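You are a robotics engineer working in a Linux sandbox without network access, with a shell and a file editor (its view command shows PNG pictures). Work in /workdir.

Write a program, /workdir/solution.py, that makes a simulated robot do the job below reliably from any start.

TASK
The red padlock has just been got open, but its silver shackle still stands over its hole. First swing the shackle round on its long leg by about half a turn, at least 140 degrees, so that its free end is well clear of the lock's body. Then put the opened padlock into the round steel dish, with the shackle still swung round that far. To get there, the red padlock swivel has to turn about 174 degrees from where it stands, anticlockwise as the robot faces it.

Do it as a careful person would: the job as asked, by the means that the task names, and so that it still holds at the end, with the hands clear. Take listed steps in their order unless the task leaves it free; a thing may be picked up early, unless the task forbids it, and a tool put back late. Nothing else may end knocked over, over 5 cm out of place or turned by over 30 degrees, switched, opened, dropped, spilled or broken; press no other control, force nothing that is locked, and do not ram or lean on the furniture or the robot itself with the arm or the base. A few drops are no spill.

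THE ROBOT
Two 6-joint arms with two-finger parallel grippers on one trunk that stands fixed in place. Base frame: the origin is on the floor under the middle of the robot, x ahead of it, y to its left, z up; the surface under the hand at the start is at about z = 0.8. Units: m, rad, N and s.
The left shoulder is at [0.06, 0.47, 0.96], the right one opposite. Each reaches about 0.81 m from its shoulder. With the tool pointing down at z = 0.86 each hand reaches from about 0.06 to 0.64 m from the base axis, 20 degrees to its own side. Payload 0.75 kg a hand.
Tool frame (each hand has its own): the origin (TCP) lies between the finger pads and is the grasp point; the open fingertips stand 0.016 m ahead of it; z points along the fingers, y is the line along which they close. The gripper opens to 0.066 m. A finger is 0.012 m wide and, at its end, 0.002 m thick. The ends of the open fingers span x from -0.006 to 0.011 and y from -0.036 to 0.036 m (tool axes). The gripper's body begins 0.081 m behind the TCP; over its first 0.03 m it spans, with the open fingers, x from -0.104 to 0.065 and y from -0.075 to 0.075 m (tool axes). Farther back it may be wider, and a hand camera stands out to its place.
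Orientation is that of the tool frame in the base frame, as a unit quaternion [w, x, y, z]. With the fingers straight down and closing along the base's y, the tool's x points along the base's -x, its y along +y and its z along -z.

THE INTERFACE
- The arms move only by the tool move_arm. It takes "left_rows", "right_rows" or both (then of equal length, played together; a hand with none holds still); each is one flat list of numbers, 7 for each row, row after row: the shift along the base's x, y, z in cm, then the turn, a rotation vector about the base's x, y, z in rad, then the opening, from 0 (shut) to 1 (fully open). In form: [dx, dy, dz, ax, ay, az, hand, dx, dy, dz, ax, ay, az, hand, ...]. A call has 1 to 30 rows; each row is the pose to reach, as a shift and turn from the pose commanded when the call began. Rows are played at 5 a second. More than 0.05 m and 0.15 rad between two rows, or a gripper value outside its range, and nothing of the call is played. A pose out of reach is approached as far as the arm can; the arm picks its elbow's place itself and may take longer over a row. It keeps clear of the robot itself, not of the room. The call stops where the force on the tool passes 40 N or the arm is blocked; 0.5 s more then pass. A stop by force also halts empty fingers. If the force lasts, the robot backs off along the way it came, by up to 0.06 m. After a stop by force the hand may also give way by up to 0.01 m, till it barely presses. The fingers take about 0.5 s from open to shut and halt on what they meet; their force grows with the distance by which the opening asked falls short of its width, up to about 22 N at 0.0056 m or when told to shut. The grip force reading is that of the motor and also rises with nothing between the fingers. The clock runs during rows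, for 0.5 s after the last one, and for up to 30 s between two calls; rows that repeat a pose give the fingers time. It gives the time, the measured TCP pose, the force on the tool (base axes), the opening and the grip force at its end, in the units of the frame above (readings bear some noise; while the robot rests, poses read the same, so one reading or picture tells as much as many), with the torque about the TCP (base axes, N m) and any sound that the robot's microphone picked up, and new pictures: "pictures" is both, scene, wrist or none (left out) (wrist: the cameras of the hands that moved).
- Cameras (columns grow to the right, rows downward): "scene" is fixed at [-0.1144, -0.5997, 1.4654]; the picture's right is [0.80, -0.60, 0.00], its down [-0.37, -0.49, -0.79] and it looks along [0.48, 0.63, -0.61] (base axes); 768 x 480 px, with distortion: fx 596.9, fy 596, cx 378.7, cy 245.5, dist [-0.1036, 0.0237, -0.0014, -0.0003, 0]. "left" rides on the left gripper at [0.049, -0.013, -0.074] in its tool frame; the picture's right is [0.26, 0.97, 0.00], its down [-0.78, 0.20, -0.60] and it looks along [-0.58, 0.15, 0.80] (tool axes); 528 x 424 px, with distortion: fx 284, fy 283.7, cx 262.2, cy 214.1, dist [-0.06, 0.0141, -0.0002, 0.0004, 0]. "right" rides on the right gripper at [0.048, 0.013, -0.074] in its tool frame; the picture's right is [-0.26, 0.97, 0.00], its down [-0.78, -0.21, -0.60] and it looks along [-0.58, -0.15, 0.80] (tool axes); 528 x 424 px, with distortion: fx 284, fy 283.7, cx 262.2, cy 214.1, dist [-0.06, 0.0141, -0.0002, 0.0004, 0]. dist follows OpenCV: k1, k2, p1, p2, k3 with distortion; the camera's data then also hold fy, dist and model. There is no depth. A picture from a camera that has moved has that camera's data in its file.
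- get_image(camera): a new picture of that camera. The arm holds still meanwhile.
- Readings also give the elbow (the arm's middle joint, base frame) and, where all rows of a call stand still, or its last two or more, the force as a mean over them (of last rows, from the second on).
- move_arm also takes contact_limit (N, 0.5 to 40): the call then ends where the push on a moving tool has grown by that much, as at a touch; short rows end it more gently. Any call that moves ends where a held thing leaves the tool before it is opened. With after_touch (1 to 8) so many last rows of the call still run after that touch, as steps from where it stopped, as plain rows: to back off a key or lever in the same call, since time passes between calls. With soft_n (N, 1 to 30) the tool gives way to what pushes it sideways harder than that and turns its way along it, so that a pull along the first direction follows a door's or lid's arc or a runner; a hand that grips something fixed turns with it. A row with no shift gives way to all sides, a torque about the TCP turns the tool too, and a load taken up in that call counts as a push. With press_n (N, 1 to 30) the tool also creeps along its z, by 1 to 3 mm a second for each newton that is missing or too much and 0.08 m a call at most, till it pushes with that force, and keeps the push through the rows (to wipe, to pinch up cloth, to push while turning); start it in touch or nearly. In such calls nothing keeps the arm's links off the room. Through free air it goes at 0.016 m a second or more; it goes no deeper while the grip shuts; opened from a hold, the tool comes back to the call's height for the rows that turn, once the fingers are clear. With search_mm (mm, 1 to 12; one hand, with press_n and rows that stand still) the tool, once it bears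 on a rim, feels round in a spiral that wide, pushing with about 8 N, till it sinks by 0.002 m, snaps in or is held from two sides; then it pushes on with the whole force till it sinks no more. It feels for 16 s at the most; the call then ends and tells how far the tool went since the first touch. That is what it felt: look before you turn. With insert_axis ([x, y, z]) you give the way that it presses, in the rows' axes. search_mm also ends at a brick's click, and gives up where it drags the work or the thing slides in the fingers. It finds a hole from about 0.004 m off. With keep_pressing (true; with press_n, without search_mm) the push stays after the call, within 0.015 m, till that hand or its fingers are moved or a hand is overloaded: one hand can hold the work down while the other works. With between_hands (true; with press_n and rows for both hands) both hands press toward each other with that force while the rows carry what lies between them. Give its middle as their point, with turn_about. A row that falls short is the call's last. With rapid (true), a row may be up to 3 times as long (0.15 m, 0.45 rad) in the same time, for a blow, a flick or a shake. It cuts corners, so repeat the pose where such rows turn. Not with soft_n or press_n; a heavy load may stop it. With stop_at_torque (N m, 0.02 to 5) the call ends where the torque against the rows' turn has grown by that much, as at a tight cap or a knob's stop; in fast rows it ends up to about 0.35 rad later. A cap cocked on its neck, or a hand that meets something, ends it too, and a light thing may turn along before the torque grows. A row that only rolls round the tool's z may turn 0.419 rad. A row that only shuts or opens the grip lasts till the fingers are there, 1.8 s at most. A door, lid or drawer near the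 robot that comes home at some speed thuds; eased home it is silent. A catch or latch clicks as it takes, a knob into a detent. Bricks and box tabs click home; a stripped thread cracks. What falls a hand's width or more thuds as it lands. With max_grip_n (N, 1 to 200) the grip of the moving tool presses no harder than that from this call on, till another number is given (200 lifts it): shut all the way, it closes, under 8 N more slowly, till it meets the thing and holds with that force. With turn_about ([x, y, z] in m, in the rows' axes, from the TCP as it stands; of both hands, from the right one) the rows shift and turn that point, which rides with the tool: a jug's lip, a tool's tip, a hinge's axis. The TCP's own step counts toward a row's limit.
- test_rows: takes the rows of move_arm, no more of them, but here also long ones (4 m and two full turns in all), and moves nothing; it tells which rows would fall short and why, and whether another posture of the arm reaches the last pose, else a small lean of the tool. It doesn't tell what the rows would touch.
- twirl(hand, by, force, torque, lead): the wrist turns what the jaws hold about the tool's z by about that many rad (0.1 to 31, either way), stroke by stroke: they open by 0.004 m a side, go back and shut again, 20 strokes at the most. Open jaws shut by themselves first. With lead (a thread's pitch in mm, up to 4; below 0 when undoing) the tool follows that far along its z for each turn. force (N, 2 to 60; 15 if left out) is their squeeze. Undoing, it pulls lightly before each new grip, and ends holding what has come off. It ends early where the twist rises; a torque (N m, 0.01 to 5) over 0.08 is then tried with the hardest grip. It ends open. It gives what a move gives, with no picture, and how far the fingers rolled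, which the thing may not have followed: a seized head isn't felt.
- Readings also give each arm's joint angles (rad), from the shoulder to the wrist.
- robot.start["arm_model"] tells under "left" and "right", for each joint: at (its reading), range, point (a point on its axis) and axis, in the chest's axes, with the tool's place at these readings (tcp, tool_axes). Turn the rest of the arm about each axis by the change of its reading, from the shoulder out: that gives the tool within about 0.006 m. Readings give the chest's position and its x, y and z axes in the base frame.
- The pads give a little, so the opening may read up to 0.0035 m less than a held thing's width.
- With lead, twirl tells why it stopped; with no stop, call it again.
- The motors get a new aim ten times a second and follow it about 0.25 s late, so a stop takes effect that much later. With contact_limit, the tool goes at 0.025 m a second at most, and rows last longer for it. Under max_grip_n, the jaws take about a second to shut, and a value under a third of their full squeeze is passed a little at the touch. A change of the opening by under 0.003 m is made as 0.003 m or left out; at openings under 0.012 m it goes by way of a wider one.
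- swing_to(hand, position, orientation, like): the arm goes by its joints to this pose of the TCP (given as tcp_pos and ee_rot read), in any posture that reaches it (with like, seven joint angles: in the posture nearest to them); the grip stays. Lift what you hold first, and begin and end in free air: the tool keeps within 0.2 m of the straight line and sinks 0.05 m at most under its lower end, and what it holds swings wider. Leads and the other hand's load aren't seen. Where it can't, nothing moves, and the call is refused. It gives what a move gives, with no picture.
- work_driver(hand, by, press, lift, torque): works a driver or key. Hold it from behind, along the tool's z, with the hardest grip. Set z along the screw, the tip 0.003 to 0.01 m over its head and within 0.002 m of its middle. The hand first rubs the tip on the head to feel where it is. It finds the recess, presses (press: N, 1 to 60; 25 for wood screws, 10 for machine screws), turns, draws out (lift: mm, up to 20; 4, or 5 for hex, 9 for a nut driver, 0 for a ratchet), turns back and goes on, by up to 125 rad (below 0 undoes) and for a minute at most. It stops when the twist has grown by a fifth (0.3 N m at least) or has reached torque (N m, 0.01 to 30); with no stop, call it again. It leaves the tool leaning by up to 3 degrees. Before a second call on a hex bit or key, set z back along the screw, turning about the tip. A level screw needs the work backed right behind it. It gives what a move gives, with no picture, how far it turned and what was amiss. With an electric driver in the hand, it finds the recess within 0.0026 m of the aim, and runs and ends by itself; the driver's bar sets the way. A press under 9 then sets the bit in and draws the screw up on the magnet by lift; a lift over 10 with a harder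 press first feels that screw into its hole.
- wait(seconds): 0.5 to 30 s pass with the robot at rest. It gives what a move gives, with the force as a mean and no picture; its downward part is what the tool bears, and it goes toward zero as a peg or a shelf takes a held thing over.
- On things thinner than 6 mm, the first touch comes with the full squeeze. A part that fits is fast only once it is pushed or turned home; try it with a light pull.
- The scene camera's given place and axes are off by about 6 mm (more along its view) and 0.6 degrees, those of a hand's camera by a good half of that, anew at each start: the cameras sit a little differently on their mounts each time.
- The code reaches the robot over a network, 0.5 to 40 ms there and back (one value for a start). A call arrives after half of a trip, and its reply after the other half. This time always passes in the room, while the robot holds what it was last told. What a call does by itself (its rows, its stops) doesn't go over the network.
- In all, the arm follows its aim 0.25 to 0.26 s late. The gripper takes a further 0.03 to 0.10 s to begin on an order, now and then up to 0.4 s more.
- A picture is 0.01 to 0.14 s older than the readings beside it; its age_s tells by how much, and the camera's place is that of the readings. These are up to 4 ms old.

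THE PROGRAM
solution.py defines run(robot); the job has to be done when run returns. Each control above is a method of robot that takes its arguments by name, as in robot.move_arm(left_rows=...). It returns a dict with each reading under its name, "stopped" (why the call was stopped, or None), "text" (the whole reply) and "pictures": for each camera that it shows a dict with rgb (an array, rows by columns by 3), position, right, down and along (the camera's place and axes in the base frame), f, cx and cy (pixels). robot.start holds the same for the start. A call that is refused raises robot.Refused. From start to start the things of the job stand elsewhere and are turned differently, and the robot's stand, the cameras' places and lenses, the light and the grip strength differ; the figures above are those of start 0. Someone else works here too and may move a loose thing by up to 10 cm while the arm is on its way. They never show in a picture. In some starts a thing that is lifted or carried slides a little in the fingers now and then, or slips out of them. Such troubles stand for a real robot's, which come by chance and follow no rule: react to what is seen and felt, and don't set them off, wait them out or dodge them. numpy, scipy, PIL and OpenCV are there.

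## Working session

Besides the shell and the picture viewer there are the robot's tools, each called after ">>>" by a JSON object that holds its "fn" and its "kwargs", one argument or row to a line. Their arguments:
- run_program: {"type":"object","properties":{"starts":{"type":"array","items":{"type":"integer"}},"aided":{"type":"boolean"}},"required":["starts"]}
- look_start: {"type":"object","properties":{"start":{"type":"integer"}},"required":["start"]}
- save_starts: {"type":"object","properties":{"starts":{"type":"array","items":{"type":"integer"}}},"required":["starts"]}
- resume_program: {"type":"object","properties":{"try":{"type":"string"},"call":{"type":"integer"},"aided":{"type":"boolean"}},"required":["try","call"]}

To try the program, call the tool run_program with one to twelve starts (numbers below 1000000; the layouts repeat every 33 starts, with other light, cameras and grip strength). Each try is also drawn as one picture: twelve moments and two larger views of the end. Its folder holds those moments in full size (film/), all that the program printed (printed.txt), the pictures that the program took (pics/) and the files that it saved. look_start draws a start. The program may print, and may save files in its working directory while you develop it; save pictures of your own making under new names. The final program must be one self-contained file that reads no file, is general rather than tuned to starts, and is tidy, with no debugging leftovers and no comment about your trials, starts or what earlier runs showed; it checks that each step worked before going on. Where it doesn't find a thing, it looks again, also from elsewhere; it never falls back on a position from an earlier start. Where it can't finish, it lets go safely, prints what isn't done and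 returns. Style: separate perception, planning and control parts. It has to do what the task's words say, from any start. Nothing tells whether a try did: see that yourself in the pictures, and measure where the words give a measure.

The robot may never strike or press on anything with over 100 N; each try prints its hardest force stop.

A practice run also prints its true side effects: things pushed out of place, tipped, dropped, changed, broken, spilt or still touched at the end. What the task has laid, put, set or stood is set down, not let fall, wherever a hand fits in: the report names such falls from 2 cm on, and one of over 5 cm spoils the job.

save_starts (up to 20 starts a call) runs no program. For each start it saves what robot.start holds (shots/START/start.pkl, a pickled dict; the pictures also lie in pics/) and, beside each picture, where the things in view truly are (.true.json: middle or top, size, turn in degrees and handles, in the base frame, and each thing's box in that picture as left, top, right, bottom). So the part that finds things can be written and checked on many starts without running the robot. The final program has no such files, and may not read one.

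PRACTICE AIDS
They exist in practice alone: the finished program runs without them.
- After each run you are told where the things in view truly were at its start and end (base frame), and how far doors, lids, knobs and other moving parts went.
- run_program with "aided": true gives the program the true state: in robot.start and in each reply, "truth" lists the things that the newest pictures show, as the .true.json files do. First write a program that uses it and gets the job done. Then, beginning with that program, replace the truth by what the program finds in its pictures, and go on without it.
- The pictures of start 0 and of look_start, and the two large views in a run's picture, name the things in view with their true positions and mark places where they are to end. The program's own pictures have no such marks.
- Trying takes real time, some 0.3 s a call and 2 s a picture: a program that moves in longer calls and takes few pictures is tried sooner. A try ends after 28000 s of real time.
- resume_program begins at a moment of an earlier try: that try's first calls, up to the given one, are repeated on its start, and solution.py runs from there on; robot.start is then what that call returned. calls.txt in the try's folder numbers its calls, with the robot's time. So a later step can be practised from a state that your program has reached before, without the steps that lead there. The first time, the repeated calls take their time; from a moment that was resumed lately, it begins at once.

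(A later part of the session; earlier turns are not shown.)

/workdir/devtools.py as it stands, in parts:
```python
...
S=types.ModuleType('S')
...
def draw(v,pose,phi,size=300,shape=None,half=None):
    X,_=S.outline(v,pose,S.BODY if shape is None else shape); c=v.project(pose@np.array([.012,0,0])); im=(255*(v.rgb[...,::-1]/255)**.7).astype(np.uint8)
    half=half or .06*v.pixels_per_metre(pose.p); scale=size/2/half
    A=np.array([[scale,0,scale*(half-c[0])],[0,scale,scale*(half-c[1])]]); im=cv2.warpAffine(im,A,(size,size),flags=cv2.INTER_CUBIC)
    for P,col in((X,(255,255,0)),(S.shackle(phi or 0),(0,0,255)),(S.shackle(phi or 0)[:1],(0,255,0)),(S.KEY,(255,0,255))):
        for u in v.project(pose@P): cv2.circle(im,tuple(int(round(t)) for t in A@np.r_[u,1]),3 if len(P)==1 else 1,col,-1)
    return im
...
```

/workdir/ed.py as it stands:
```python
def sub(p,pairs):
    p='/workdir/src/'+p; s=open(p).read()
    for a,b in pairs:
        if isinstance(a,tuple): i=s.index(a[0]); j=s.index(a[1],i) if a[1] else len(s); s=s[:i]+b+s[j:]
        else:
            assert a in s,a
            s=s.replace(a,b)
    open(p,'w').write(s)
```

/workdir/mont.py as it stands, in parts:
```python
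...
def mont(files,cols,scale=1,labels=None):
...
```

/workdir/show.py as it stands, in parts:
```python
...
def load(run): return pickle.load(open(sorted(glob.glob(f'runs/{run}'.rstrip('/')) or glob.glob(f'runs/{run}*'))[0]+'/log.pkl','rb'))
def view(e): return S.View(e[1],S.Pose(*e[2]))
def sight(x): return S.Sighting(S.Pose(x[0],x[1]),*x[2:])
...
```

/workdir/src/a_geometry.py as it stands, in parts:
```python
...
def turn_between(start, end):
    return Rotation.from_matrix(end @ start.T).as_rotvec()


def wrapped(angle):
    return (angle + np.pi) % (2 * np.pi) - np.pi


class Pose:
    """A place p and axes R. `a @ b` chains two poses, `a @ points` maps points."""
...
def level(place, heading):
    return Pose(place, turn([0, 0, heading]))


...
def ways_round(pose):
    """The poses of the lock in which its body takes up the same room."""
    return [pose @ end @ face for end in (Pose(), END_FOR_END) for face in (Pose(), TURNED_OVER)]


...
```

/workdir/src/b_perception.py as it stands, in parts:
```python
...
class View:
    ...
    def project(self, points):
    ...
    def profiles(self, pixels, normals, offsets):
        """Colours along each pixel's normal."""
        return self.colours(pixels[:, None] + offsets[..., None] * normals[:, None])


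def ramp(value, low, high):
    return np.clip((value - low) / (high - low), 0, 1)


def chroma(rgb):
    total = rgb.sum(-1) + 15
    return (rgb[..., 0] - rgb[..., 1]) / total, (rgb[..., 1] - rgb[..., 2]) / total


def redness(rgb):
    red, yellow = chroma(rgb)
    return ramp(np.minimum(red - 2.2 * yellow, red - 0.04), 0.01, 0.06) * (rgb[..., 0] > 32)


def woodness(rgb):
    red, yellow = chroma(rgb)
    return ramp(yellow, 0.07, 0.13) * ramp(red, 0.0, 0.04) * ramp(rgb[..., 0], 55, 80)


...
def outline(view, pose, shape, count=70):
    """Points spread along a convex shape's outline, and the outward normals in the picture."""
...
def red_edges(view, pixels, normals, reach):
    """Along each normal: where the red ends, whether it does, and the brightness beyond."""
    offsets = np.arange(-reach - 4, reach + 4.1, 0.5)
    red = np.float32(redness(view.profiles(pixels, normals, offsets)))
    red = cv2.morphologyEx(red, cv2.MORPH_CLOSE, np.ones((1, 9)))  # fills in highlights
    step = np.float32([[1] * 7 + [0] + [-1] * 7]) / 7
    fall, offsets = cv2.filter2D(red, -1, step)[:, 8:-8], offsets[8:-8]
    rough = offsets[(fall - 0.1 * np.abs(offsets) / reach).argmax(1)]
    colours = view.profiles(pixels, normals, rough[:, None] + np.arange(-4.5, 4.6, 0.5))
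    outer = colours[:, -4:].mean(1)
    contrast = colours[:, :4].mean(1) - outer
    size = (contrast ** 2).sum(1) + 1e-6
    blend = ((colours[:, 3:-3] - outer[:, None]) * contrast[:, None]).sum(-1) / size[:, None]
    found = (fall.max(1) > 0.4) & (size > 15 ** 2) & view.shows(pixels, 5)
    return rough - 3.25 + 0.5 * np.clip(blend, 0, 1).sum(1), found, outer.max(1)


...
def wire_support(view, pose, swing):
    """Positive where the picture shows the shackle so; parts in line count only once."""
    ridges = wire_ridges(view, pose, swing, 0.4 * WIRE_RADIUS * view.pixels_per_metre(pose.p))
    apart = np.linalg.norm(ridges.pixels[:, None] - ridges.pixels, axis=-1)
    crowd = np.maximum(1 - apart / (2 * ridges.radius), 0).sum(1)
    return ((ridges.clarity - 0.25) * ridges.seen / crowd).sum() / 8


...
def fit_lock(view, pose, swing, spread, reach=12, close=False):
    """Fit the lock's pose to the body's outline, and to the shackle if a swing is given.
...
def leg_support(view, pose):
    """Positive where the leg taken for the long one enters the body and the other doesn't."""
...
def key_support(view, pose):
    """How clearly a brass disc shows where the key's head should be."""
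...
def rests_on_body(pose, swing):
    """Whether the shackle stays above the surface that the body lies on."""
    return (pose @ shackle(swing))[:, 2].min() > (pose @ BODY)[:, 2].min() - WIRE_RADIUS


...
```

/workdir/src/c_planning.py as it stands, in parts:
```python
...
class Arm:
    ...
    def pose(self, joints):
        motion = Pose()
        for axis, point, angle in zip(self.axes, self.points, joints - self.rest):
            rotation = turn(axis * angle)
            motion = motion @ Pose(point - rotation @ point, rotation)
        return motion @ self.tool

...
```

View /workdir/v/a.png

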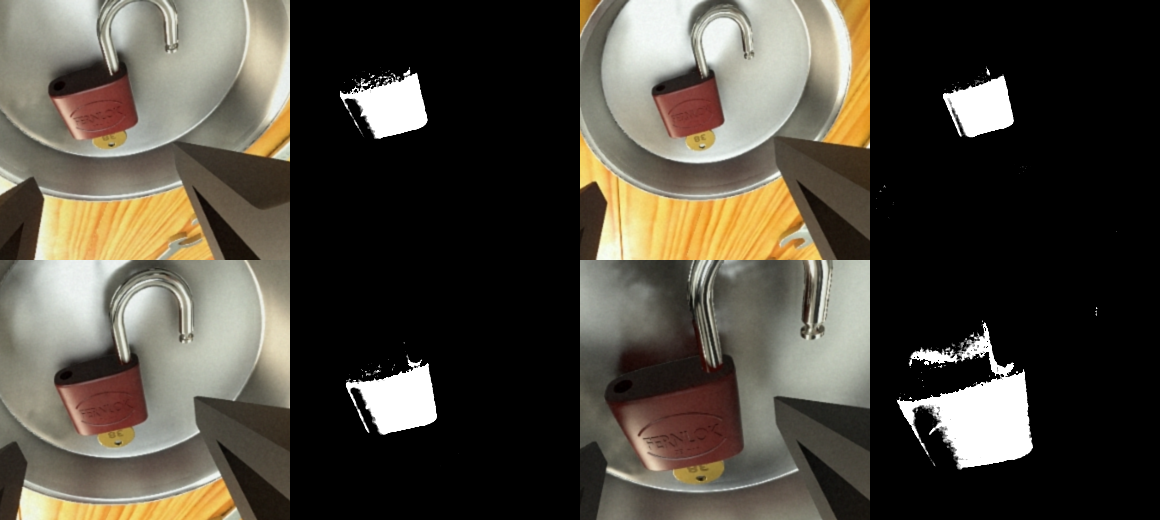

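```bash
cd /workdir && nproc && ls runs | sed 's/_start.*//' | uniq -c | tail -20 && cat > t31.py <<'EOF'
# refit all logged lock pictures with the current source; save results under a tag
from show import *
import sys, multiprocessing as mp
cv2.setNumThreads(1)
def work(f):
    log=pickle.load(open(f,'rb')); run=f.split('/')[1]; out=[]
    for i,e in enumerate(log[:100]):
        if e[0] not in('find_held_lock','follow_lying_lock','find_lying_lock'): continue
        r=getattr(S,e[0])(view(e),*[sight(x) for x in e[3]])
        out.append(((run,i,e[0]),None if r is None else (r.pose.p,r.pose.R,r.swing,r.body,r.wire)))
    return out
if __name__=='__main__':
    fs=sorted(glob.glob('runs/01[6-9]_*/log.pkl')+glob.glob('runs/02*/log.pkl'))
    with mp.Pool(2) as p: res=dict(sum(p.map(work,fs,1),[]))
    pickle.dump(res,open(f'v/fits_{sys.argv[1]}.pkl','wb')); print(len(res))
EOF
export OMP_NUM_THREADS=1 OPENBLAS_NUM_THREADS=1; time python t31.py base
```

```text
2
      1 005
      1 006
      1 007
      1 008
      2 009
      1 010
      6 011
      8 012
      6 013
      8 014
      8 015
      1 016
      6 017
      6 018
      6 019
      8 024
      1 026
      4 027
      6 028
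      6 029
1290
real	3m47.712s
user	7m20.229s
sys	0m3.930s
```

```bash
cd /workdir && cat > t32.py <<'EOF'
from show import *
import sys
A=pickle.load(open(f'v/fits_{sys.argv[1]}.pkl','rb'))
def stats(A):
    for kind in ('find_lying_lock','follow_lying_lock','find_held_lock'):
        R=[r for k,r in A.items() if k[2]==kind]; ok=[r for r in R if r]
        print(kind,len(R),'none',len(R)-len(ok),'body %.3f wire %.3f'%(np.mean([r[3] for r in ok]),np.mean([r[4] for r in ok])),'z pct',(np.percentile([r[0][2] for r in ok],[0,1,3,10,50,90,97,99,100])*1000).round())
stats(A)
if len(sys.argv)>2:
    B=pickle.load(open(f'v/fits_{sys.argv[2]}.pkl','rb')); stats(B)
    d=lambda s:'None' if s is None else 'p%s x%s z%.1f phi%.0f b%.2f w%.2f'%((s[0]*1000).round(),s[1][:,0].round(1),s[1][2,2],s[2]/S.DEG,s[3],s[4])
    ch=[]
    for k in A:
        a,b=A[k],B[k]
        if (a is None)!=(b is None) or a is not None and (np.linalg.norm(a[0]-b[0])>.005 or np.linalg.norm(S.turn_between(a[1],b[1]))>.2 or abs(S.wrapped(a[2]-b[2]))>.35):
            print(k[0],k[1],k[2][:8],d(a),'->',d(b)); ch.append(k)
    print(len(ch)); pickle.dump(ch,open('v/changed.pkl','wb'))
EOF
python t32.py base
cat > /tmp/e2.py <<'EOF'
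import sys; sys.path.insert(0, '/workdir')
from ed import sub
sub('b_perception.py', [
('''def woodness(rgb):''', '''def pinkness(rgb):
    """Red paint under a highlight."""
    red, yellow = chroma(rgb)
    return ramp(red - yellow, -0.01, 0.015) * ramp(rgb[..., 1], 60, 85)


def woodness(rgb):'''),
('''    offsets = np.arange(-reach - 4, reach + 4.1, 0.5)
    red = np.float32(redness(view.profiles(pixels, normals, offsets)))
    red = cv2.morphologyEx(red, cv2.MORPH_CLOSE, np.ones((1, 9)))  # fills in highlights
''', '''    offsets = np.arange(-reach - 4, reach + 4.1, 0.5)
    colours = view.profiles(pixels, normals, offsets)
    red = redness(colours)
    farther_out = np.maximum.accumulate(red[:, ::-1], 1)[:, ::-1]
    red = np.float32(np.maximum(red, farther_out * pinkness(colours)))
    red = cv2.morphologyEx(red, cv2.MORPH_CLOSE, np.ones((1, 9)))
'''),
])
EOF
python /tmp/e2.py; cat > t33.py <<'EOF'
from show import *
import sys
log=load(sys.argv[1]); T=[]
for i in map(int,sys.argv[2:]):
    e=log[i]; v=view(e); r=getattr(S,e[0])(v,*[sight(x) for x in e[3]])
    print(i,e[0],None if r is None else ((r.pose.p*1000).round(),round(r.swing/S.DEG),round(r.body,2),round(r.wire,2)))
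    if r: T.append(draw(v,r.pose,r.swing,330))
cv2.imwrite('v/a.png',mont(T,4,1,sys.argv[2:]))
EOF
python t33.py 029_start64 31 34 40 41 48 55 62 69 72 75 76 77
```

```text
find_lying_lock 208 none 3 body 0.733 wire 0.649 z pct [766. 769. 770. 781. 808. 822. 825. 828. 828.]
follow_lying_lock 789 none 0 body 0.714 wire 0.744 z pct [788. 795. 800. 801. 807. 821. 823. 824. 827.]
find_held_lock 293 none 0 body 0.645 wire 0.755 z pct [ 7.  9.  9. 10. 10. 12. 13. 14. 18.]
31 follow_lying_lock (array([ 371., -169.,  795.]), 106, np.float64(0.67), np.float64(0.39))
34 follow_lying_lock (array([ 366., -151.,  814.]), -169, np.float64(0.6), np.float64(0.66))
40 follow_lying_lock (array([ 362., -144.,  819.]), 164, np.float64(0.64), np.float64(0.87))
41 follow_lying_lock (array([ 366., -152.,  814.]), 172, np.float64(0.6), np.float64(0.67))
48 follow_lying_lock (array([ 365., -150.,  816.]), 168, np.float64(0.59), np.float64(0.79))
55 follow_lying_lock (array([ 365., -151.,  814.]), -167, np.float64(0.59), np.float64(0.54))
62 follow_lying_lock (array([ 365., -151.,  815.]), -175, np.float64(0.57), np.float64(0.76))
69 follow_lying_lock (array([ 366., -152.,  815.]), -173, np.float64(0.57), np.float64(0.58))
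72 find_lying_lock (array([ 364., -152.,  810.]), 175, np.float64(0.6), np.float64(0.41))
75 follow_lying_lock (array([ 364., -148.,  816.]), 117, np.float64(0.5), np.float64(0.39))
76 follow_lying_lock (array([ 366., -150.,  819.]), 105, np.float64(0.53), np.float64(0.5))
77 follow_lying_lock (array([ 376., -171.,  800.]), 93, np.float64(0.56), np.float64(0.19))
```

View /workdir/v/a.png

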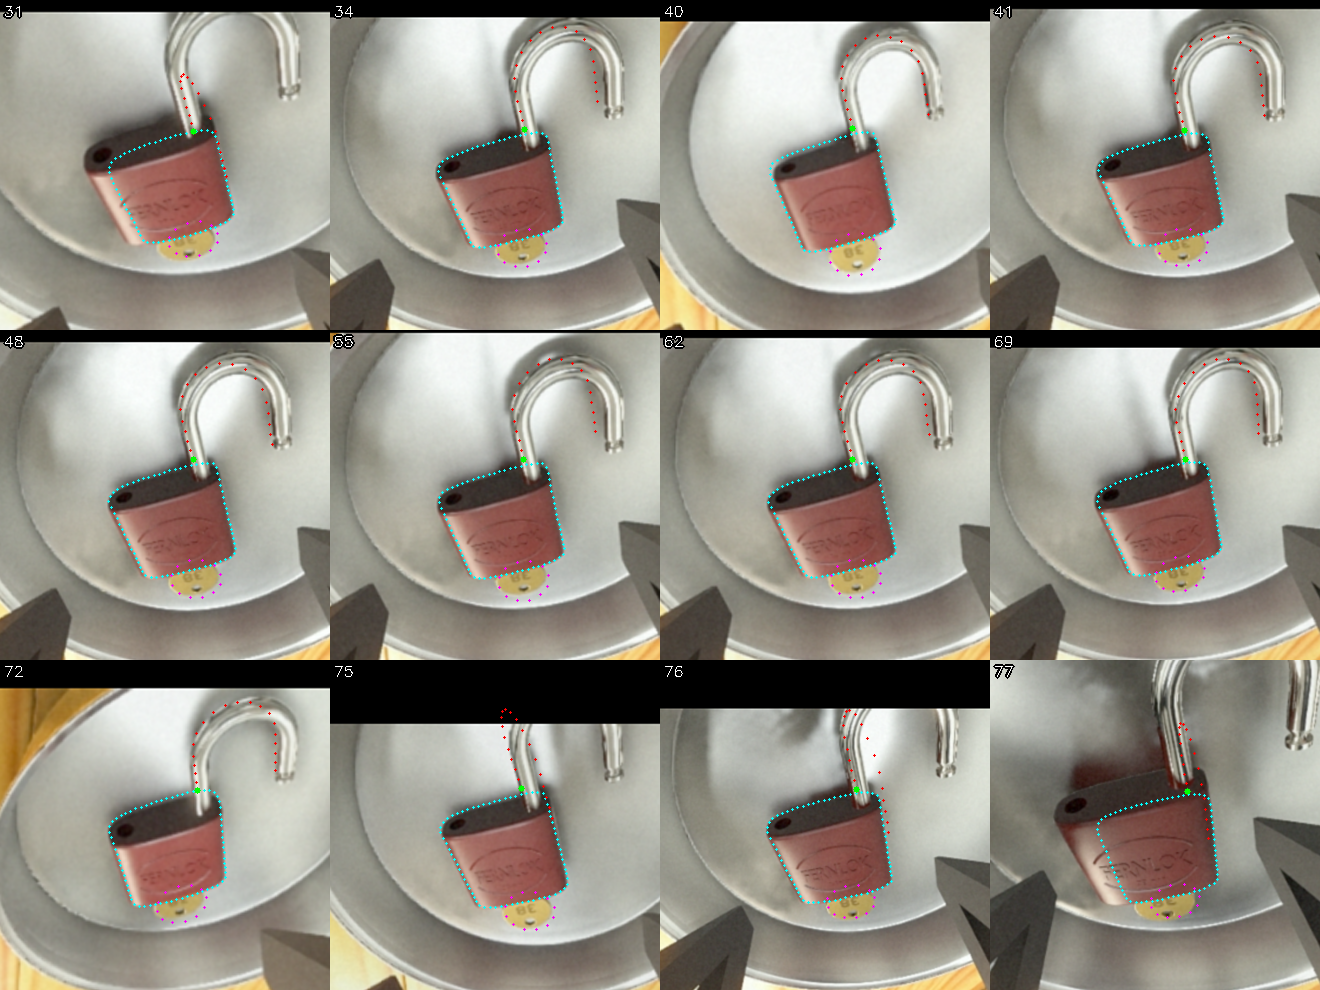

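```bash
cd /workdir && cat > t34.py <<'EOF'
from show import *
rows=[];T=[]
for f in sorted(glob.glob('runs/01[1-9]_*/log.pkl')+glob.glob('runs/02*/log.pkl')):
    log=pickle.load(open(f,'rb')); run=f.split('/')[1]
    E=[e for e in log if e[0]=='follow_lying_lock' and e[4] is not None and e[4][0][2]>.813]
    if not E: continue
    e=E[-1]; v=view(e); P=S.Pose(e[4][0],e[4][1])
    pts,n=S.outline(v,P,S.BODY); px=v.project(P@pts)
    out=v.profiles(px,n,np.array([4.,6,8])).reshape(-1,3); out=out[out[:,1]>85]
    r,y=S.chroma(out); k=y<.09
    if k.sum()<5: continue
    print(run,'red',np.percentile(r[k],[50,90,98]).round(3),'r-y',np.percentile((r-y)[k],[50,90,98]).round(3))
EOF
python t34.py | awk 'NR%2'
```

```text
011_start1 red [-0.004  0.     0.006] r-y [-0.009 -0.001  0.003]
012_start2 red [0.022 0.041 0.045] r-y [-0.001  0.018  0.023]
012_start4 red [0.01  0.016 0.024] r-y [-0.002  0.     0.001]
012_start7 red [-0.002  0.01   0.022] r-y [-0.021 -0.008  0.005]
013_start11 red [0.    0.006 0.013] r-y [-0.     0.     0.001]
013_start15 red [-0.006  0.003  0.008] r-y [-0.014 -0.005  0.003]
013_start17 red [0.019 0.029 0.036] r-y [0.011 0.021 0.032]
014_start18 red [0.022 0.031 0.044] r-y [-0.012  0.004  0.023]
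014_start20 red [0.001 0.009 0.02 ] r-y [-0.008 -0.003 -0.002]
014_start22 red [0.013 0.019 0.023] r-y [-0.008  0.001  0.005]
014_start24 red [0.001 0.012 0.022] r-y [-0.018 -0.01   0.001]
015_start0 red [-0.01  -0.005  0.018] r-y [-0.006  0.003  0.005]
015_start28 red [0.008 0.022 0.026] r-y [-0.016 -0.004  0.01 ]
015_start30 red [0.007 0.016 0.019] r-y [-0.026 -0.004 -0.002]
015_start32 red [0.006 0.011 0.016] r-y [-0.015 -0.005 -0.002]
017_start57 red [0.001 0.014 0.019] r-y [-0.004  0.003  0.005]
017_start61 red [0.006 0.018 0.028] r-y [0.004 0.017 0.028]
017_start93 red [0.005 0.008 0.01 ] r-y [-0.013 -0.     0.   ]
018_start43 red [0.023 0.035 0.039] r-y [-0.01  -0.005  0.   ]
018_start50 red [-0.001  0.006  0.011] r-y [-0.014 -0.008 -0.005]
019_start76 red [0.008 0.018 0.02 ] r-y [-0.008  0.     0.002]
019_start83 red [0.008 0.021 0.043] r-y [0.003 0.005 0.006]
024_start219 red [0.009 0.011 0.02 ] r-y [-0.01   0.008  0.009]
024_start231 red [0.001 0.016 0.023] r-y [-0.016  0.     0.001]
024_start244 red [0.001 0.024 0.035] r-y [-0.004  0.     0.001]
024_start97 red [0.007 0.018 0.029] r-y [-0.01   0.001  0.005]
027_start37 red [0.02  0.032 0.037] r-y [-0.012 -0.006  0.007]
027_start57 red [-0.002  0.004  0.013] r-y [-0.005  0.002  0.006]
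028_start37 red [0.001 0.028 0.03 ] r-y [-0.005  0.     0.   ]
028_start49 red [0.017 0.025 0.03 ] r-y [-0.012  0.002  0.009]
028_start60 red [-0.005  0.001  0.015] r-y [-0.009 -0.001  0.   ]
029_start40 red [0.022 0.027 0.033] r-y [-0.012 -0.001  0.014]
029_start50 red [-0.008 -0.003  0.001] r-y [-0.012 -0.002 -0.   ]
029_start64 red [-0.007  0.009  0.012] r-y [-0.022 -0.015 -0.011]
```

```bash
cd /workdir && cat > /tmp/e3.py <<'EOF'
import sys; sys.path.insert(0, '/workdir')
from ed import sub
sub('b_perception.py', [
('''    return ramp(red - yellow, -0.01, 0.015) * ramp(rgb[..., 1], 60, 85)
''', '''    pink = np.min([red - 0.04, red - yellow, 0.07 - yellow], 0)
    return ramp(pink, 0.005, 0.02) * ramp(rgb[..., 1], 65, 90)
'''),
('''    red = redness(colours)
    farther_out = np.maximum.accumulate(red[:, ::-1], 1)[:, ::-1]
    red = np.float32(np.maximum(red, farther_out * pinkness(colours)))
''', '''    red = np.float32(np.maximum(redness(colours), pinkness(colours)))
'''),
])
EOF
python /tmp/e3.py; python t33.py 029_start64 31 34 40 41 48 55 62 69 72 75 76 77
```

```text
31 follow_lying_lock (array([ 364., -151.,  813.]), 180, np.float64(0.61), np.float64(0.36))
34 follow_lying_lock (array([ 365., -150.,  817.]), -163, np.float64(0.63), np.float64(0.66))
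40 follow_lying_lock (array([ 362., -144.,  820.]), -173, np.float64(0.7), np.float64(0.81))
41 follow_lying_lock (array([ 365., -150.,  816.]), -176, np.float64(0.6), np.float64(0.76))
48 follow_lying_lock (array([ 365., -149.,  818.]), 165, np.float64(0.6), np.float64(0.82))
55 follow_lying_lock (array([ 365., -150.,  815.]), -165, np.float64(0.61), np.float64(0.54))
62 follow_lying_lock (array([ 365., -150.,  816.]), -174, np.float64(0.61), np.float64(0.74))
69 follow_lying_lock (array([ 366., -151.,  815.]), -175, np.float64(0.61), np.float64(0.66))
72 find_lying_lock (array([ 364., -152.,  810.]), 173, np.float64(0.61), np.float64(0.39))
75 follow_lying_lock (array([ 363., -145.,  820.]), 107, np.float64(0.67), np.float64(0.31))
76 follow_lying_lock (array([ 366., -150.,  819.]), 106, np.float64(0.63), np.float64(0.51))
77 follow_lying_lock (array([ 368., -154.,  819.]), 108, np.float64(0.53), np.float64(0.35))
```

View /workdir/v/a.png

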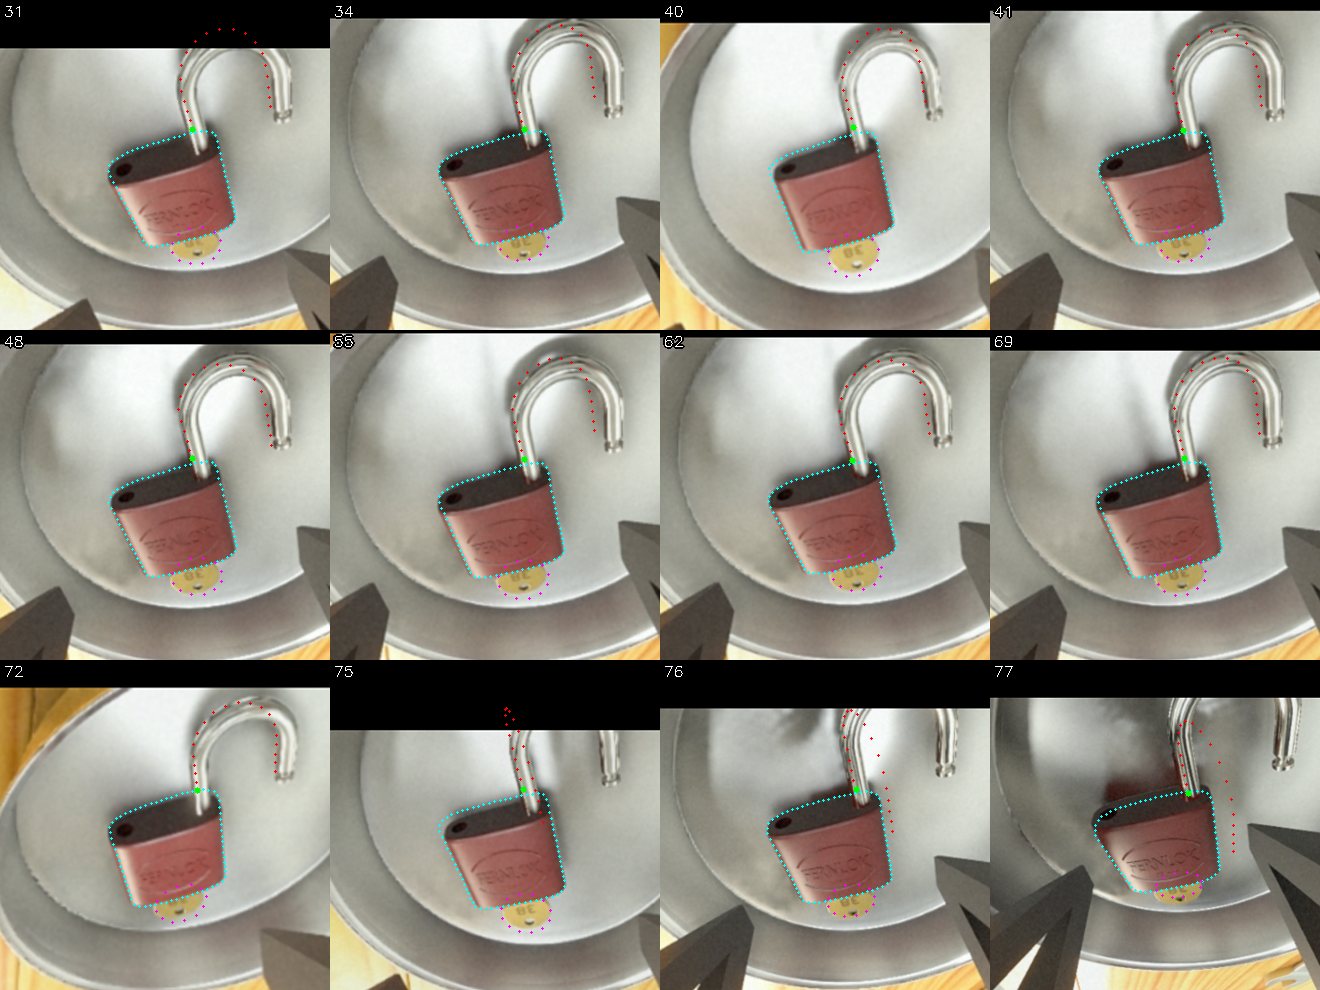

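```bash
cd /workdir && export OMP_NUM_THREADS=1 OPENBLAS_NUM_THREADS=1; python t31.py pink && python t32.py base pink | cut -c1-210
```

```text
1290
find_lying_lock 208 none 3 body 0.733 wire 0.649 z pct [766. 769. 770. 781. 808. 822. 825. 828. 828.]
follow_lying_lock 789 none 0 body 0.714 wire 0.744 z pct [788. 795. 800. 801. 807. 821. 823. 824. 827.]
find_held_lock 293 none 0 body 0.645 wire 0.755 z pct [ 7.  9.  9. 10. 10. 12. 13. 14. 18.]
find_lying_lock 208 none 6 body 0.736 wire 0.645 z pct [754. 756. 759. 771. 808. 823. 825. 827. 829.]
follow_lying_lock 789 none 0 body 0.714 wire 0.748 z pct [794. 800. 801. 802. 807. 821. 823. 825. 827.]
find_held_lock 293 none 0 body 0.659 wire 0.755 z pct [ 7.  8.  9.  9. 10. 12. 13. 14. 17.]
018_start37 3 follow_l p[430.  10. 801.] x[-1. -0. -0.] z1.0 phi7 b0.70 w0.63 -> p[430.  10. 801.] x[-1.  -0.  -0.1] z1.0 phi-16 b0.70 w0.64
018_start40 26 find_hel p[-2. -1. 12.] x[ 0.9  0.1 -0.3] z-0.9 phi-175 b0.56 w0.66 -> p[ 3. -0.  9.] x[ 1. -0. -0.] z-1.0 phi140 b0.61 w0.62
018_start50 35 find_hel p[ 3. -0. 10.] x[-1.   0.   0.2] z-1.0 phi163 b0.49 w0.40 -> p[ 3. -0. 10.] x[-1.   0.   0.1] z-1.0 phi-171 b0.54 w0.38
018_start64 16 find_lyi p[ 349. -100.  814.] x[ 1.  -0.2 -0. ] z0.2 phi-145 b0.43 w0.23 -> p[345. -96. 807.] x[ 1.  -0.2 -0. ] z0.2 phi-93 b0.41 w0.18
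018_start64 18 find_lyi p[ 380. -105.  769.] x[ 1.  -0.2 -0.1] z0.9 phi130 b0.56 w0.18 -> p[ 386. -101.  758.] x[ 1.  -0.2 -0. ] z0.9 phi156 b0.54 w0.08
018_start64 21 find_lyi p[ 372. -109.  781.] x[ 1.  -0.2 -0.2] z1.0 phi115 b0.51 w0.22 -> p[ 386. -100.  756.] x[ 1.  -0.1 -0. ] z0.9 phi160 b0.56 w0.01
018_start64 24 find_lyi p[ 373. -108.  780.] x[ 1.  -0.2 -0.2] z1.0 phi115 b0.50 w0.22 -> p[ 386. -100.  758.] x[ 1.  -0.2 -0. ] z0.9 phi158 b0.54 w0.08
018_start64 27 find_lyi p[ 371. -108.  780.] x[ 1.  -0.2 -0.1] z1.0 phi115 b0.53 w0.23 -> p[386. -99. 754.] x[ 1.  -0.1 -0. ] z0.9 phi160 b0.56 w0.00
018_start64 30 find_lyi p[ 372. -109.  781.] x[ 1.  -0.2 -0.1] z1.0 phi113 b0.50 w0.23 -> None
018_start64 36 find_lyi p[ 372. -109.  781.] x[ 1.  -0.2 -0.1] z1.0 phi113 b0.50 w0.25 -> p[387. -99. 755.] x[ 1.  -0.2 -0. ] z0.9 phi160 b0.51 w0.08
018_start64 39 find_lyi p[ 372. -109.  780.] x[ 1.  -0.2 -0.2] z1.0 phi112 b0.46 w0.19 -> p[ 378. -104.  771.] x[ 1.  -0.3 -0. ] z0.9 phi139 b0.59 w0.21
018_start64 42 find_lyi p[ 372. -109.  781.] x[ 1.  -0.2 -0.2] z1.0 phi115 b0.51 w0.20 -> p[ 385. -100.  757.] x[ 1.  -0.2 -0. ] z0.9 phi158 b0.53 w0.04
018_start64 45 find_lyi p[ 372. -109.  781.] x[ 1.  -0.2 -0.2] z1.0 phi115 b0.57 w0.25 -> p[ 385. -101.  759.] x[ 1.  -0.2 -0. ] z0.9 phi158 b0.60 w0.14
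018_start64 51 find_lyi p[ 372. -109.  780.] x[ 1.  -0.2 -0.2] z1.0 phi114 b0.53 w0.22 -> p[ 382. -102.  764.] x[ 1.  -0.2  0. ] z0.9 phi152 b0.64 w0.16
018_start64 54 find_lyi p[ 372. -109.  781.] x[ 1.  -0.2 -0.2] z1.0 phi115 b0.51 w0.19 -> p[ 384. -101.  760.] x[ 1.  -0.2 -0. ] z0.9 phi158 b0.49 w0.06
019_start73 37 follow_l p[ 360. -205.  816.] x[ 0.  1. -0.] z1.0 phi-174 b0.77 w0.06 -> p[ 360. -205.  816.] x[-0. -1.  0.] z1.0 phi68 b0.77 w0.11
027_start37 49 follow_l p[ 308. -155.  820.] x[-0.9 -0.5 -0. ] z1.0 phi21 b0.64 w0.49 -> p[ 307. -155.  821.] x[0.9 0.5 0. ] z1.0 phi136 b0.59 w0.07
027_start37 52 find_lyi p[ 308. -154.  822.] x[-0.9 -0.5 -0. ] z1.0 phi126 b0.61 w0.52 -> p[ 311. -146.  809.] x[0.9 0.5 0. ] z1.0 phi136 b0.61 w0.24
027_start37 78 follow_l p[ 315. -162.  818.] x[0.9 0.5 0.1] z1.0 phi134 b0.73 w0.01 -> p[ 314. -163.  820.] x[-0.9 -0.5 -0.1] z-1.0 phi-90 b0.73 w0.40
027_start37 83 follow_l p[ 318. -167.  814.] x[0.9 0.4 0. ] z1.0 phi150 b0.59 w0.30 -> p[ 321. -167.  818.] x[0.9 0.4 0.1] z1.0 phi139 b0.63 w0.45
027_start37 85 follow_l p[ 308. -166.  812.] x[ 0.9  0.5 -0. ] z1.0 phi111 b0.67 w0.24 -> p[ 315. -166.  820.] x[0.9 0.5 0. ] z1.0 phi139 b0.67 w0.30
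027_start40 41 find_lyi p[ 380. -171.  804.] x[-1.   0.1  0.1] z1.0 phi145 b0.69 w0.47 -> p[ 376. -167.  809.] x[ 1.  -0.1 -0. ] z1.0 phi140 b0.61 w0.30
027_start57 74 find_lyi p[ 365. -316.  822.] x[ 1.  -0.1 -0. ] z1.0 phi167 b0.46 w0.49 -> None
027_start64 46 follow_l p[ 364. -116.  813.] x[ 1.   0.2 -0. ] z1.0 phi103 b0.60 w0.35 -> p[ 373. -119.  824.] x[1.  0.2 0. ] z1.0 phi161 b0.70 w0.46
027_start64 47 follow_l p[ 367. -119.  817.] x[ 1.   0.2 -0.1] z1.0 phi110 b0.56 w0.44 -> p[ 372. -121.  824.] x[1.  0.2 0. ] z1.0 phi99 b0.60 w0.55
028_start64 20 find_lyi p[429. -42. 811.] x[-0.4 -0.9  0.2] z0.9 phi140 b0.50 w0.44 -> None
028_start64 59 follow_l p[ 299. -108.  801.] x[-0.4  0.9  0. ] z1.0 phi177 b0.69 w0.44 -> p[293. -94. 820.] x[-0.4  0.9 -0. ] z1.0 phi155 b0.64 w0.53
029_start37 31 follow_l p[ 310. -155.  815.] x[ 0.9  0.4 -0. ] z1.0 phi100 b0.37 w0.37 -> p[ 311. -156.  816.] x[0.9 0.3 0. ] z1.0 phi145 b0.39 w0.44
029_start37 32 follow_l p[ 308. -155.  817.] x[ 0.9  0.3 -0. ] z1.0 phi92 b0.49 w0.37 -> p[ 308. -155.  817.] x[0.9 0.3 0. ] z1.0 phi147 b0.50 w0.52
029_start37 36 follow_l p[ 307. -152.  814.] x[0.9 0.3 0.1] z1.0 phi165 b0.51 w0.62 -> p[ 310. -152.  819.] x[0.9 0.4 0. ] z1.0 phi160 b0.56 w0.48
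029_start37 38 follow_l p[ 301. -152.  813.] x[1.  0.3 0. ] z1.0 phi159 b0.36 w0.40 -> p[ 307. -151.  820.] x[0.9 0.4 0. ] z1.0 phi162 b0.51 w0.32
029_start64 31 follow_l p[ 371. -170.  794.] x[-0.4  0.9  0. ] z1.0 phi106 b0.67 w0.40 -> p[ 364. -151.  813.] x[-0.4  0.9 -0.1] z1.0 phi180 b0.61 w0.36
029_start64 34 follow_l p[ 372. -162.  801.] x[-0.4  0.9  0. ] z1.0 phi98 b0.67 w0.32 -> p[ 365. -150.  817.] x[-0.4  0.9  0. ] z1.0 phi-163 b0.63 w0.66
029_start64 41 follow_l p[ 371. -163.  801.] x[-0.4  0.9  0. ] z1.0 phi172 b0.64 w0.20 -> p[ 365. -150.  816.] x[-0.4  0.9  0. ] z1.0 phi-176 b0.60 w0.76
029_start64 48 follow_l p[ 370. -162.  802.] x[-0.4  0.9  0. ] z1.0 phi104 b0.66 w0.33 -> p[ 365. -149.  818.] x[-0.4  0.9 -0. ] z1.0 phi165 b0.60 w0.82
029_start64 55 follow_l p[ 371. -163.  800.] x[-0.4  0.9  0. ] z1.0 phi-168 b0.67 w0.15 -> p[ 365. -150.  815.] x[-0.4  0.9 -0.1] z1.0 phi-165 b0.61 w0.54
029_start64 62 follow_l p[ 371. -163.  801.] x[-0.4  0.9  0. ] z1.0 phi105 b0.66 w0.31 -> p[ 365. -150.  816.] x[-0.4  0.9  0. ] z1.0 phi-174 b0.61 w0.74
029_start64 68 follow_l p[ 363. -146.  816.] x[-0.4  0.9 -0. ] z1.0 phi-174 b0.53 w0.82 -> p[ 362. -144.  820.] x[-0.4  0.9 -0. ] z1.0 phi160 b0.66 w0.78
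029_start64 69 follow_l p[ 372. -163.  802.] x[-0.4  0.9 -0. ] z1.0 phi-179 b0.64 w0.29 -> p[ 366. -151.  815.] x[-0.4  0.9 -0. ] z1.0 phi-175 b0.61 w0.66
029_start64 72 find_lyi p[ 373. -166.  795.] x[-0.4  0.9 -0.1] z1.0 phi86 b0.64 w0.28 -> p[ 364. -152.  810.] x[-0.4  0.9 -0. ] z1.0 phi173 b0.61 w0.39
029_start64 75 follow_l p[ 368. -161.  799.] x[-0.4  0.9  0. ] z1.0 phi117 b0.64 w0.45 -> p[ 363. -145.  820.] x[-0.4  0.9 -0. ] z1.0 phi107 b0.67 w0.31
029_start64 76 follow_l p[ 372. -161.  805.] x[-0.4  0.9  0. ] z1.0 phi107 b0.57 w0.43 -> p[ 366. -150.  819.] x[-0.4  0.9  0.1] z1.0 phi106 b0.63 w0.51
029_start64 77 follow_l p[ 376. -171.  800.] x[-0.4  0.9 -0. ] z1.0 phi94 b0.57 w0.16 -> p[ 368. -154.  819.] x[-0.4  0.9  0.2] z1.0 phi108 b0.53 w0.35
029_start64 78 follow_l p[ 378. -183.  788.] x[ 0.4 -0.9 -0. ] z1.0 phi-175 b0.54 w0.37 -> p[ 373. -167.  804.] x[-0.4  0.9 -0. ] z1.0 phi104 b0.51 w0.29
029_start64 79 follow_l p[ 376. -173.  795.] x[-0.4  0.9  0. ] z1.0 phi180 b0.54 w0.09 -> p[ 372. -162.  807.] x[-0.4  0.9  0. ] z1.0 phi172 b0.50 w0.27
029_start64 80 follow_l p[ 373. -166.  799.] x[-0.4  0.9  0. ] z1.0 phi105 b0.56 w0.36 -> p[ 366. -148.  822.] x[-0.4  0.9 -0. ] z1.0 phi-172 b0.64 w0.07
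029_start64 81 follow_l p[ 377. -171.  799.] x[-0.4  0.9 -0. ] z1.0 phi95 b0.51 w0.30 -> p[ 367. -151.  820.] x[-0.4  0.9  0.1] z1.0 phi111 b0.56 w0.26
029_start64 82 follow_l p[ 378. -183.  788.] x[ 0.4 -0.9  0. ] z1.0 phi-156 b0.49 w0.38 -> p[ 374. -170.  801.] x[-0.4  0.9 -0. ] z1.0 phi105 b0.50 w0.36
029_start64 83 follow_l p[ 378. -180.  789.] x[ 0.4 -0.9  0. ] z1.0 phi-150 b0.50 w0.28 -> p[ 373. -165.  805.] x[-0.4  0.9 -0. ] z1.0 phi97 b0.51 w0.28
029_start64 84 follow_l p[ 377. -177.  791.] x[ 0.4 -0.9  0. ] z1.0 phi-151 b0.53 w0.33 -> p[ 372. -162.  807.] x[-0.4  0.9  0. ] z1.0 phi-164 b0.51 w0.22
029_start64 85 follow_l p[ 377. -172.  796.] x[-0.4  0.9  0. ] z1.0 phi96 b0.56 w0.28 -> p[ 373. -163.  807.] x[-0.4  0.9  0. ] z1.0 phi-164 b0.50 w0.25
029_start64 86 follow_l p[ 378. -180.  789.] x[ 0.4 -0.9  0. ] z1.0 phi-153 b0.53 w0.35 -> p[ 373. -164.  806.] x[-0.4  0.9  0. ] z1.0 phi103 b0.51 w0.26
029_start64 87 follow_l p[ 378. -179.  789.] x[-0.4  0.9  0. ] z-1.0 phi20 b0.51 w0.09 -> p[ 373. -164.  806.] x[-0.4  0.9  0. ] z1.0 phi-164 b0.49 w0.18
029_start64 94 follow_l p[ 373. -161.  803.] x[-0.4  0.9 -0. ] z1.0 phi169 b0.66 w0.29 -> p[ 367. -152.  814.] x[-0.4  0.9 -0. ] z1.0 phi180 b0.60 w0.59
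54
```

```bash
cd /workdir && cat > t35.py <<'EOF'
from show import *
import sys
A=pickle.load(open(f'v/fits_{sys.argv[1]}.pkl','rb'));B=pickle.load(open(f'v/fits_{sys.argv[2]}.pkl','rb'))
T=[];L=[]
for a in sys.argv[3:]:
    run,i=a.split(':'); i=int(i); e=load(run)[i]; v=view(e); k=(run,i,e[0])
    for r in (A[k],B[k]):
        if r is None: r=A[k] or B[k]
        T.append(draw(v,S.Pose(r[0],r[1]),r[2],330)); L.append(f'{a} {r[2]/S.DEG:.0f}')
cv2.imwrite('v/a.png',mont(T,4,1,L))
EOF
python t35.py base pink 018_start40:26 019_start73:37 028_start64:20 018_start64:21 028_start64:59 027_start37:49
```

```text
(no output)
```

View /workdir/v/a.png

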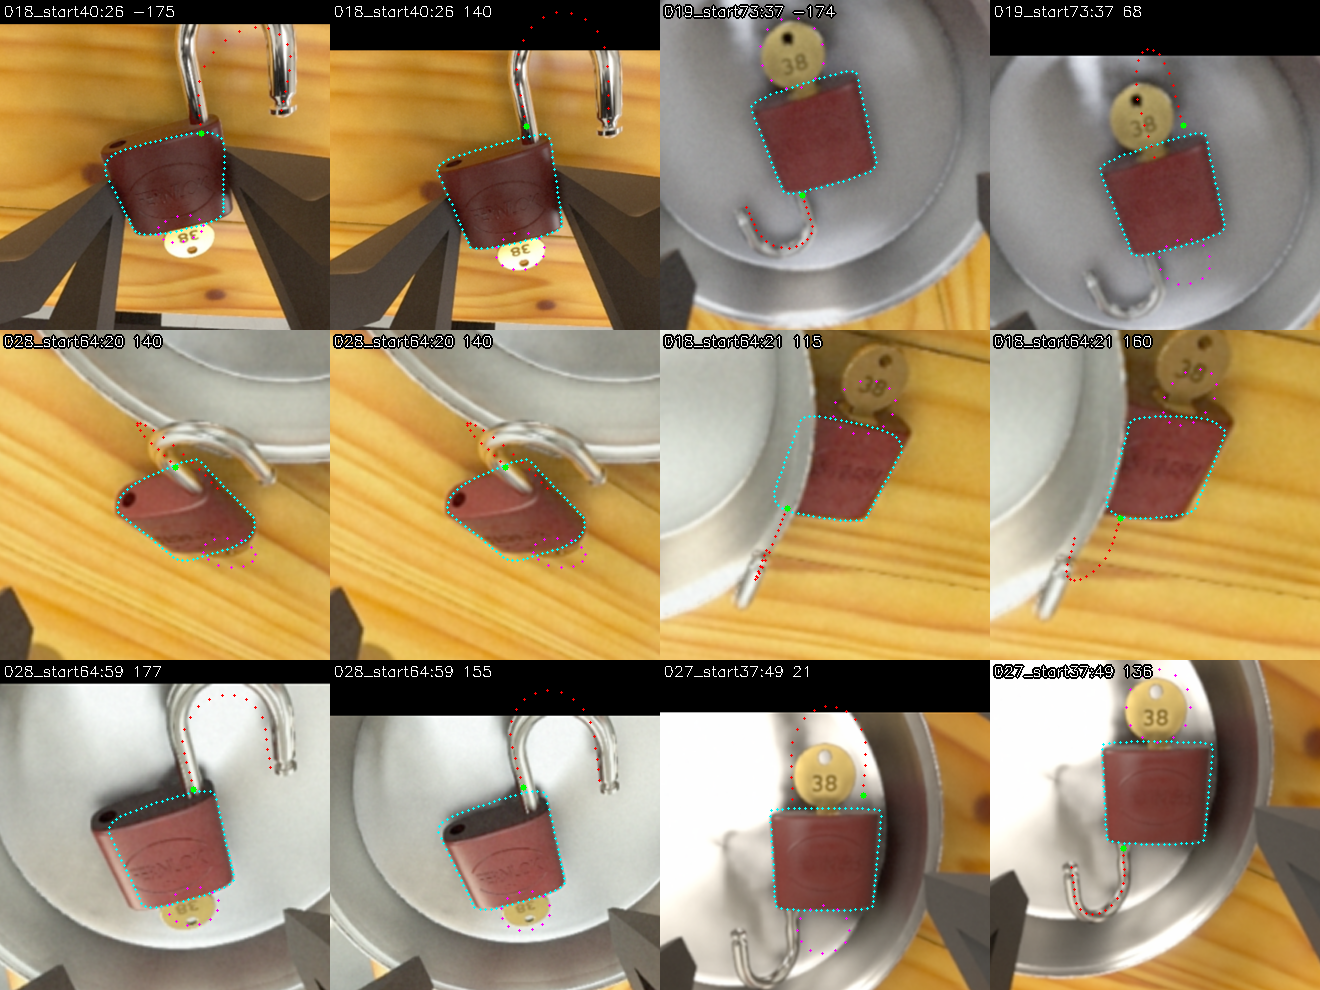

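```bash
cd /workdir && cat > t36.py <<'EOF'
from show import *
import sys
for a in sys.argv[1:]:
    run,i=a.split(':'); e=load(run)[int(i)]; v=view(e); last=sight(e[3][0])
    start=S.level(last.pose.p,last.pose.heading); body=S.fit_lock(v,start,None,S.LYING_SPREAD,25)
    print(a,'last',last.pose.R[:,0].round(1),last.pose.R[2,2].round(1),round(last.swing/S.DEG))
    for P in S.ways_round(body.pose):
        sup,sw=max((S.wire_support(v,P,s),s) for s in S.SWINGS if S.rests_on_body(P,s))
        f=S.fit_lock(v,P,sw,S.LYING_SPREAD,4,True)
        print('  ',P.R[:,0].round(1),P.R[2,2].round(1),'sw %.0f sup %.2f | fit %.0f b %.2f w %.2f leg %.2f key %.2f'%(sw/S.DEG,sup,f.swing/S.DEG,f.body,f.wire,S.leg_support(v,f.pose),S.key_support(v,f.pose)), 'at180 %.2f'%S.wire_support(v,P,np.pi))
EOF
python t36.py 019_start73:37 027_start37:49 027_start37:78; cat > t37.py <<'EOF'
from show import *
import sys
A=pickle.load(open(f'v/fits_{sys.argv[1]}.pkl','rb'))
runs={}
for k,r in A.items(): runs.setdefault(k[0],[]).append((k,r))
for run,L in runs.items():
    k,r=L[-1]
    if r is not None and k[2].startswith('follow') and r[0][2]>.812: print(run,k[1],'phi %.0f b %.2f w %.2f'%(r[2]/S.DEG,r[3],r[4]),end=' | ')
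EOF
python t37.py pink
```

```text
019_start73:37 last [-0. -1.  0.] 1.0 65
   [-0. -1.  0.] 1.0 sw -4 sup 0.12 | fit 2 b 0.77 w 0.13 leg 0.01 key 0.00 at180 -0.08
   [-0. -1.  0.] -1.0 sw -68 sup 0.22 | fit -70 b 0.77 w 0.22 leg -0.01 key 0.00 at180 -0.12
   [ 0.  1. -0.] 1.0 sw -180 sup 0.05 | fit -174 b 0.77 w 0.06 leg 0.00 key 0.25 at180 0.05
   [ 0.  1. -0.] -1.0 sw -92 sup -0.15 | fit -89 b 0.77 w -0.16 leg 0.00 key 0.25 at180 -0.32
027_start37:49 last [0.9 0.5 0.1] 1.0 141
   [0.9 0.5 0. ] 1.0 sw -20 sup 0.11 | fit -35 b 0.59 w 0.16 leg 0.00 key 0.25 at180 -0.07
   [0.9 0.5 0. ] -1.0 sw -172 sup 0.00 | fit -174 b 0.59 w 0.01 leg 0.00 key 0.25 at180 -0.03
   [-0.9 -0.5 -0. ] 1.0 sw 20 sup 0.50 | fit 18 b 0.59 w 0.48 leg 0.03 key 0.00 at180 0.15
   [-0.9 -0.5 -0. ] -1.0 sw -76 sup 0.54 | fit -81 b 0.59 w 0.51 leg -0.03 key 0.00 at180 0.24
027_start37:78 last [0.9 0.5 0.1] 1.0 145
   [0.9 0.5 0. ] 1.0 sw -4 sup 0.09 | fit -11 b 0.74 w 0.08 leg 0.00 key 0.25 at180 -0.11
   [0.9 0.5 0. ] -1.0 sw -12 sup 0.11 | fit -7 b 0.74 w 0.08 leg 0.00 key 0.25 at180 -0.19
   [-0.9 -0.5 -0. ] 1.0 sw 4 sup 0.18 | fit 1 b 0.73 w 0.17 leg 0.02 key 0.00 at180 -0.21
   [-0.9 -0.5 -0. ] -1.0 sw -100 sup 0.46 | fit -90 b 0.73 w 0.40 leg -0.01 key 0.00 at180 0.22
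017_start27 17 phi 153 b 0.69 w 0.03 | 017_start57 16 phi -171 b 0.87 w 0.75 | 017_start60 24 phi 157 b 0.69 w 0.40 | 017_start61 23 phi 175 b 0.74 w 0.80 | 017_start62 29 phi -165 b 0.73 w 0.36 | 017_start93 21 phi -176 b 0.73 w 0.14 | 018_start40 30 phi -168 b 0.80 w 0.18 | 018_start43 32 phi -163 b 0.64 w 0.47 | 018_start49 30 phi 171 b 0.76 w 0.53 | 018_start50 37 phi 169 b 0.76 w 0.15 | 019_start70 96 phi 15 b 0.71 w 0.36 | 019_start76 99 phi -151 b 0.73 w 0.51 | 019_start83 99 phi 102 b 0.70 w 0.24 | 024_start202 30 phi 175 b 0.79 w 0.68 | 024_start219 28 phi 162 b 0.76 w 0.12 | 024_start222 31 phi 164 b 0.77 w 0.11 | 024_start231 46 phi 177 b 0.73 w 0.46 | 024_start234 28 phi 174 b 0.80 w 0.51 | 024_start244 28 phi -174 b 0.73 w 0.51 | 024_start257 28 phi -180 b 0.71 w 0.69 | 024_start97 22 phi 168 b 0.77 w 0.61 | 026_start70 37 phi 172 b 0.66 w 0.58 | 027_start40 79 phi 176 b 0.79 w 0.54 | 027_start64 58 phi 169 b 0.81 w 0.62 | 028_start37 38 phi -170 b 0.74 w 0.28 | 028_start43 48 phi 178 b 0.77 w 0.42 | 028_start49 46 phi 176 b 0.57 w 0.61 | 028_start50 43 phi -171 b 0.77 w 0.24 | 028_start60 70 phi 171 b 0.67 w 0.62 | 028_start64 59 phi 155 b 0.64 w 0.53 | 029_start37 54 phi 167 b 0.71 w 0.42 | 029_start40 30 phi 177 b 0.73 w 0.34 | 029_start49 57 phi 164 b 0.66 w 0.65 | 029_start50 43 phi 171 b 0.79 w 0.20 | 029_start57 62 phi -172 b 0.90 w 0.39 | 
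```

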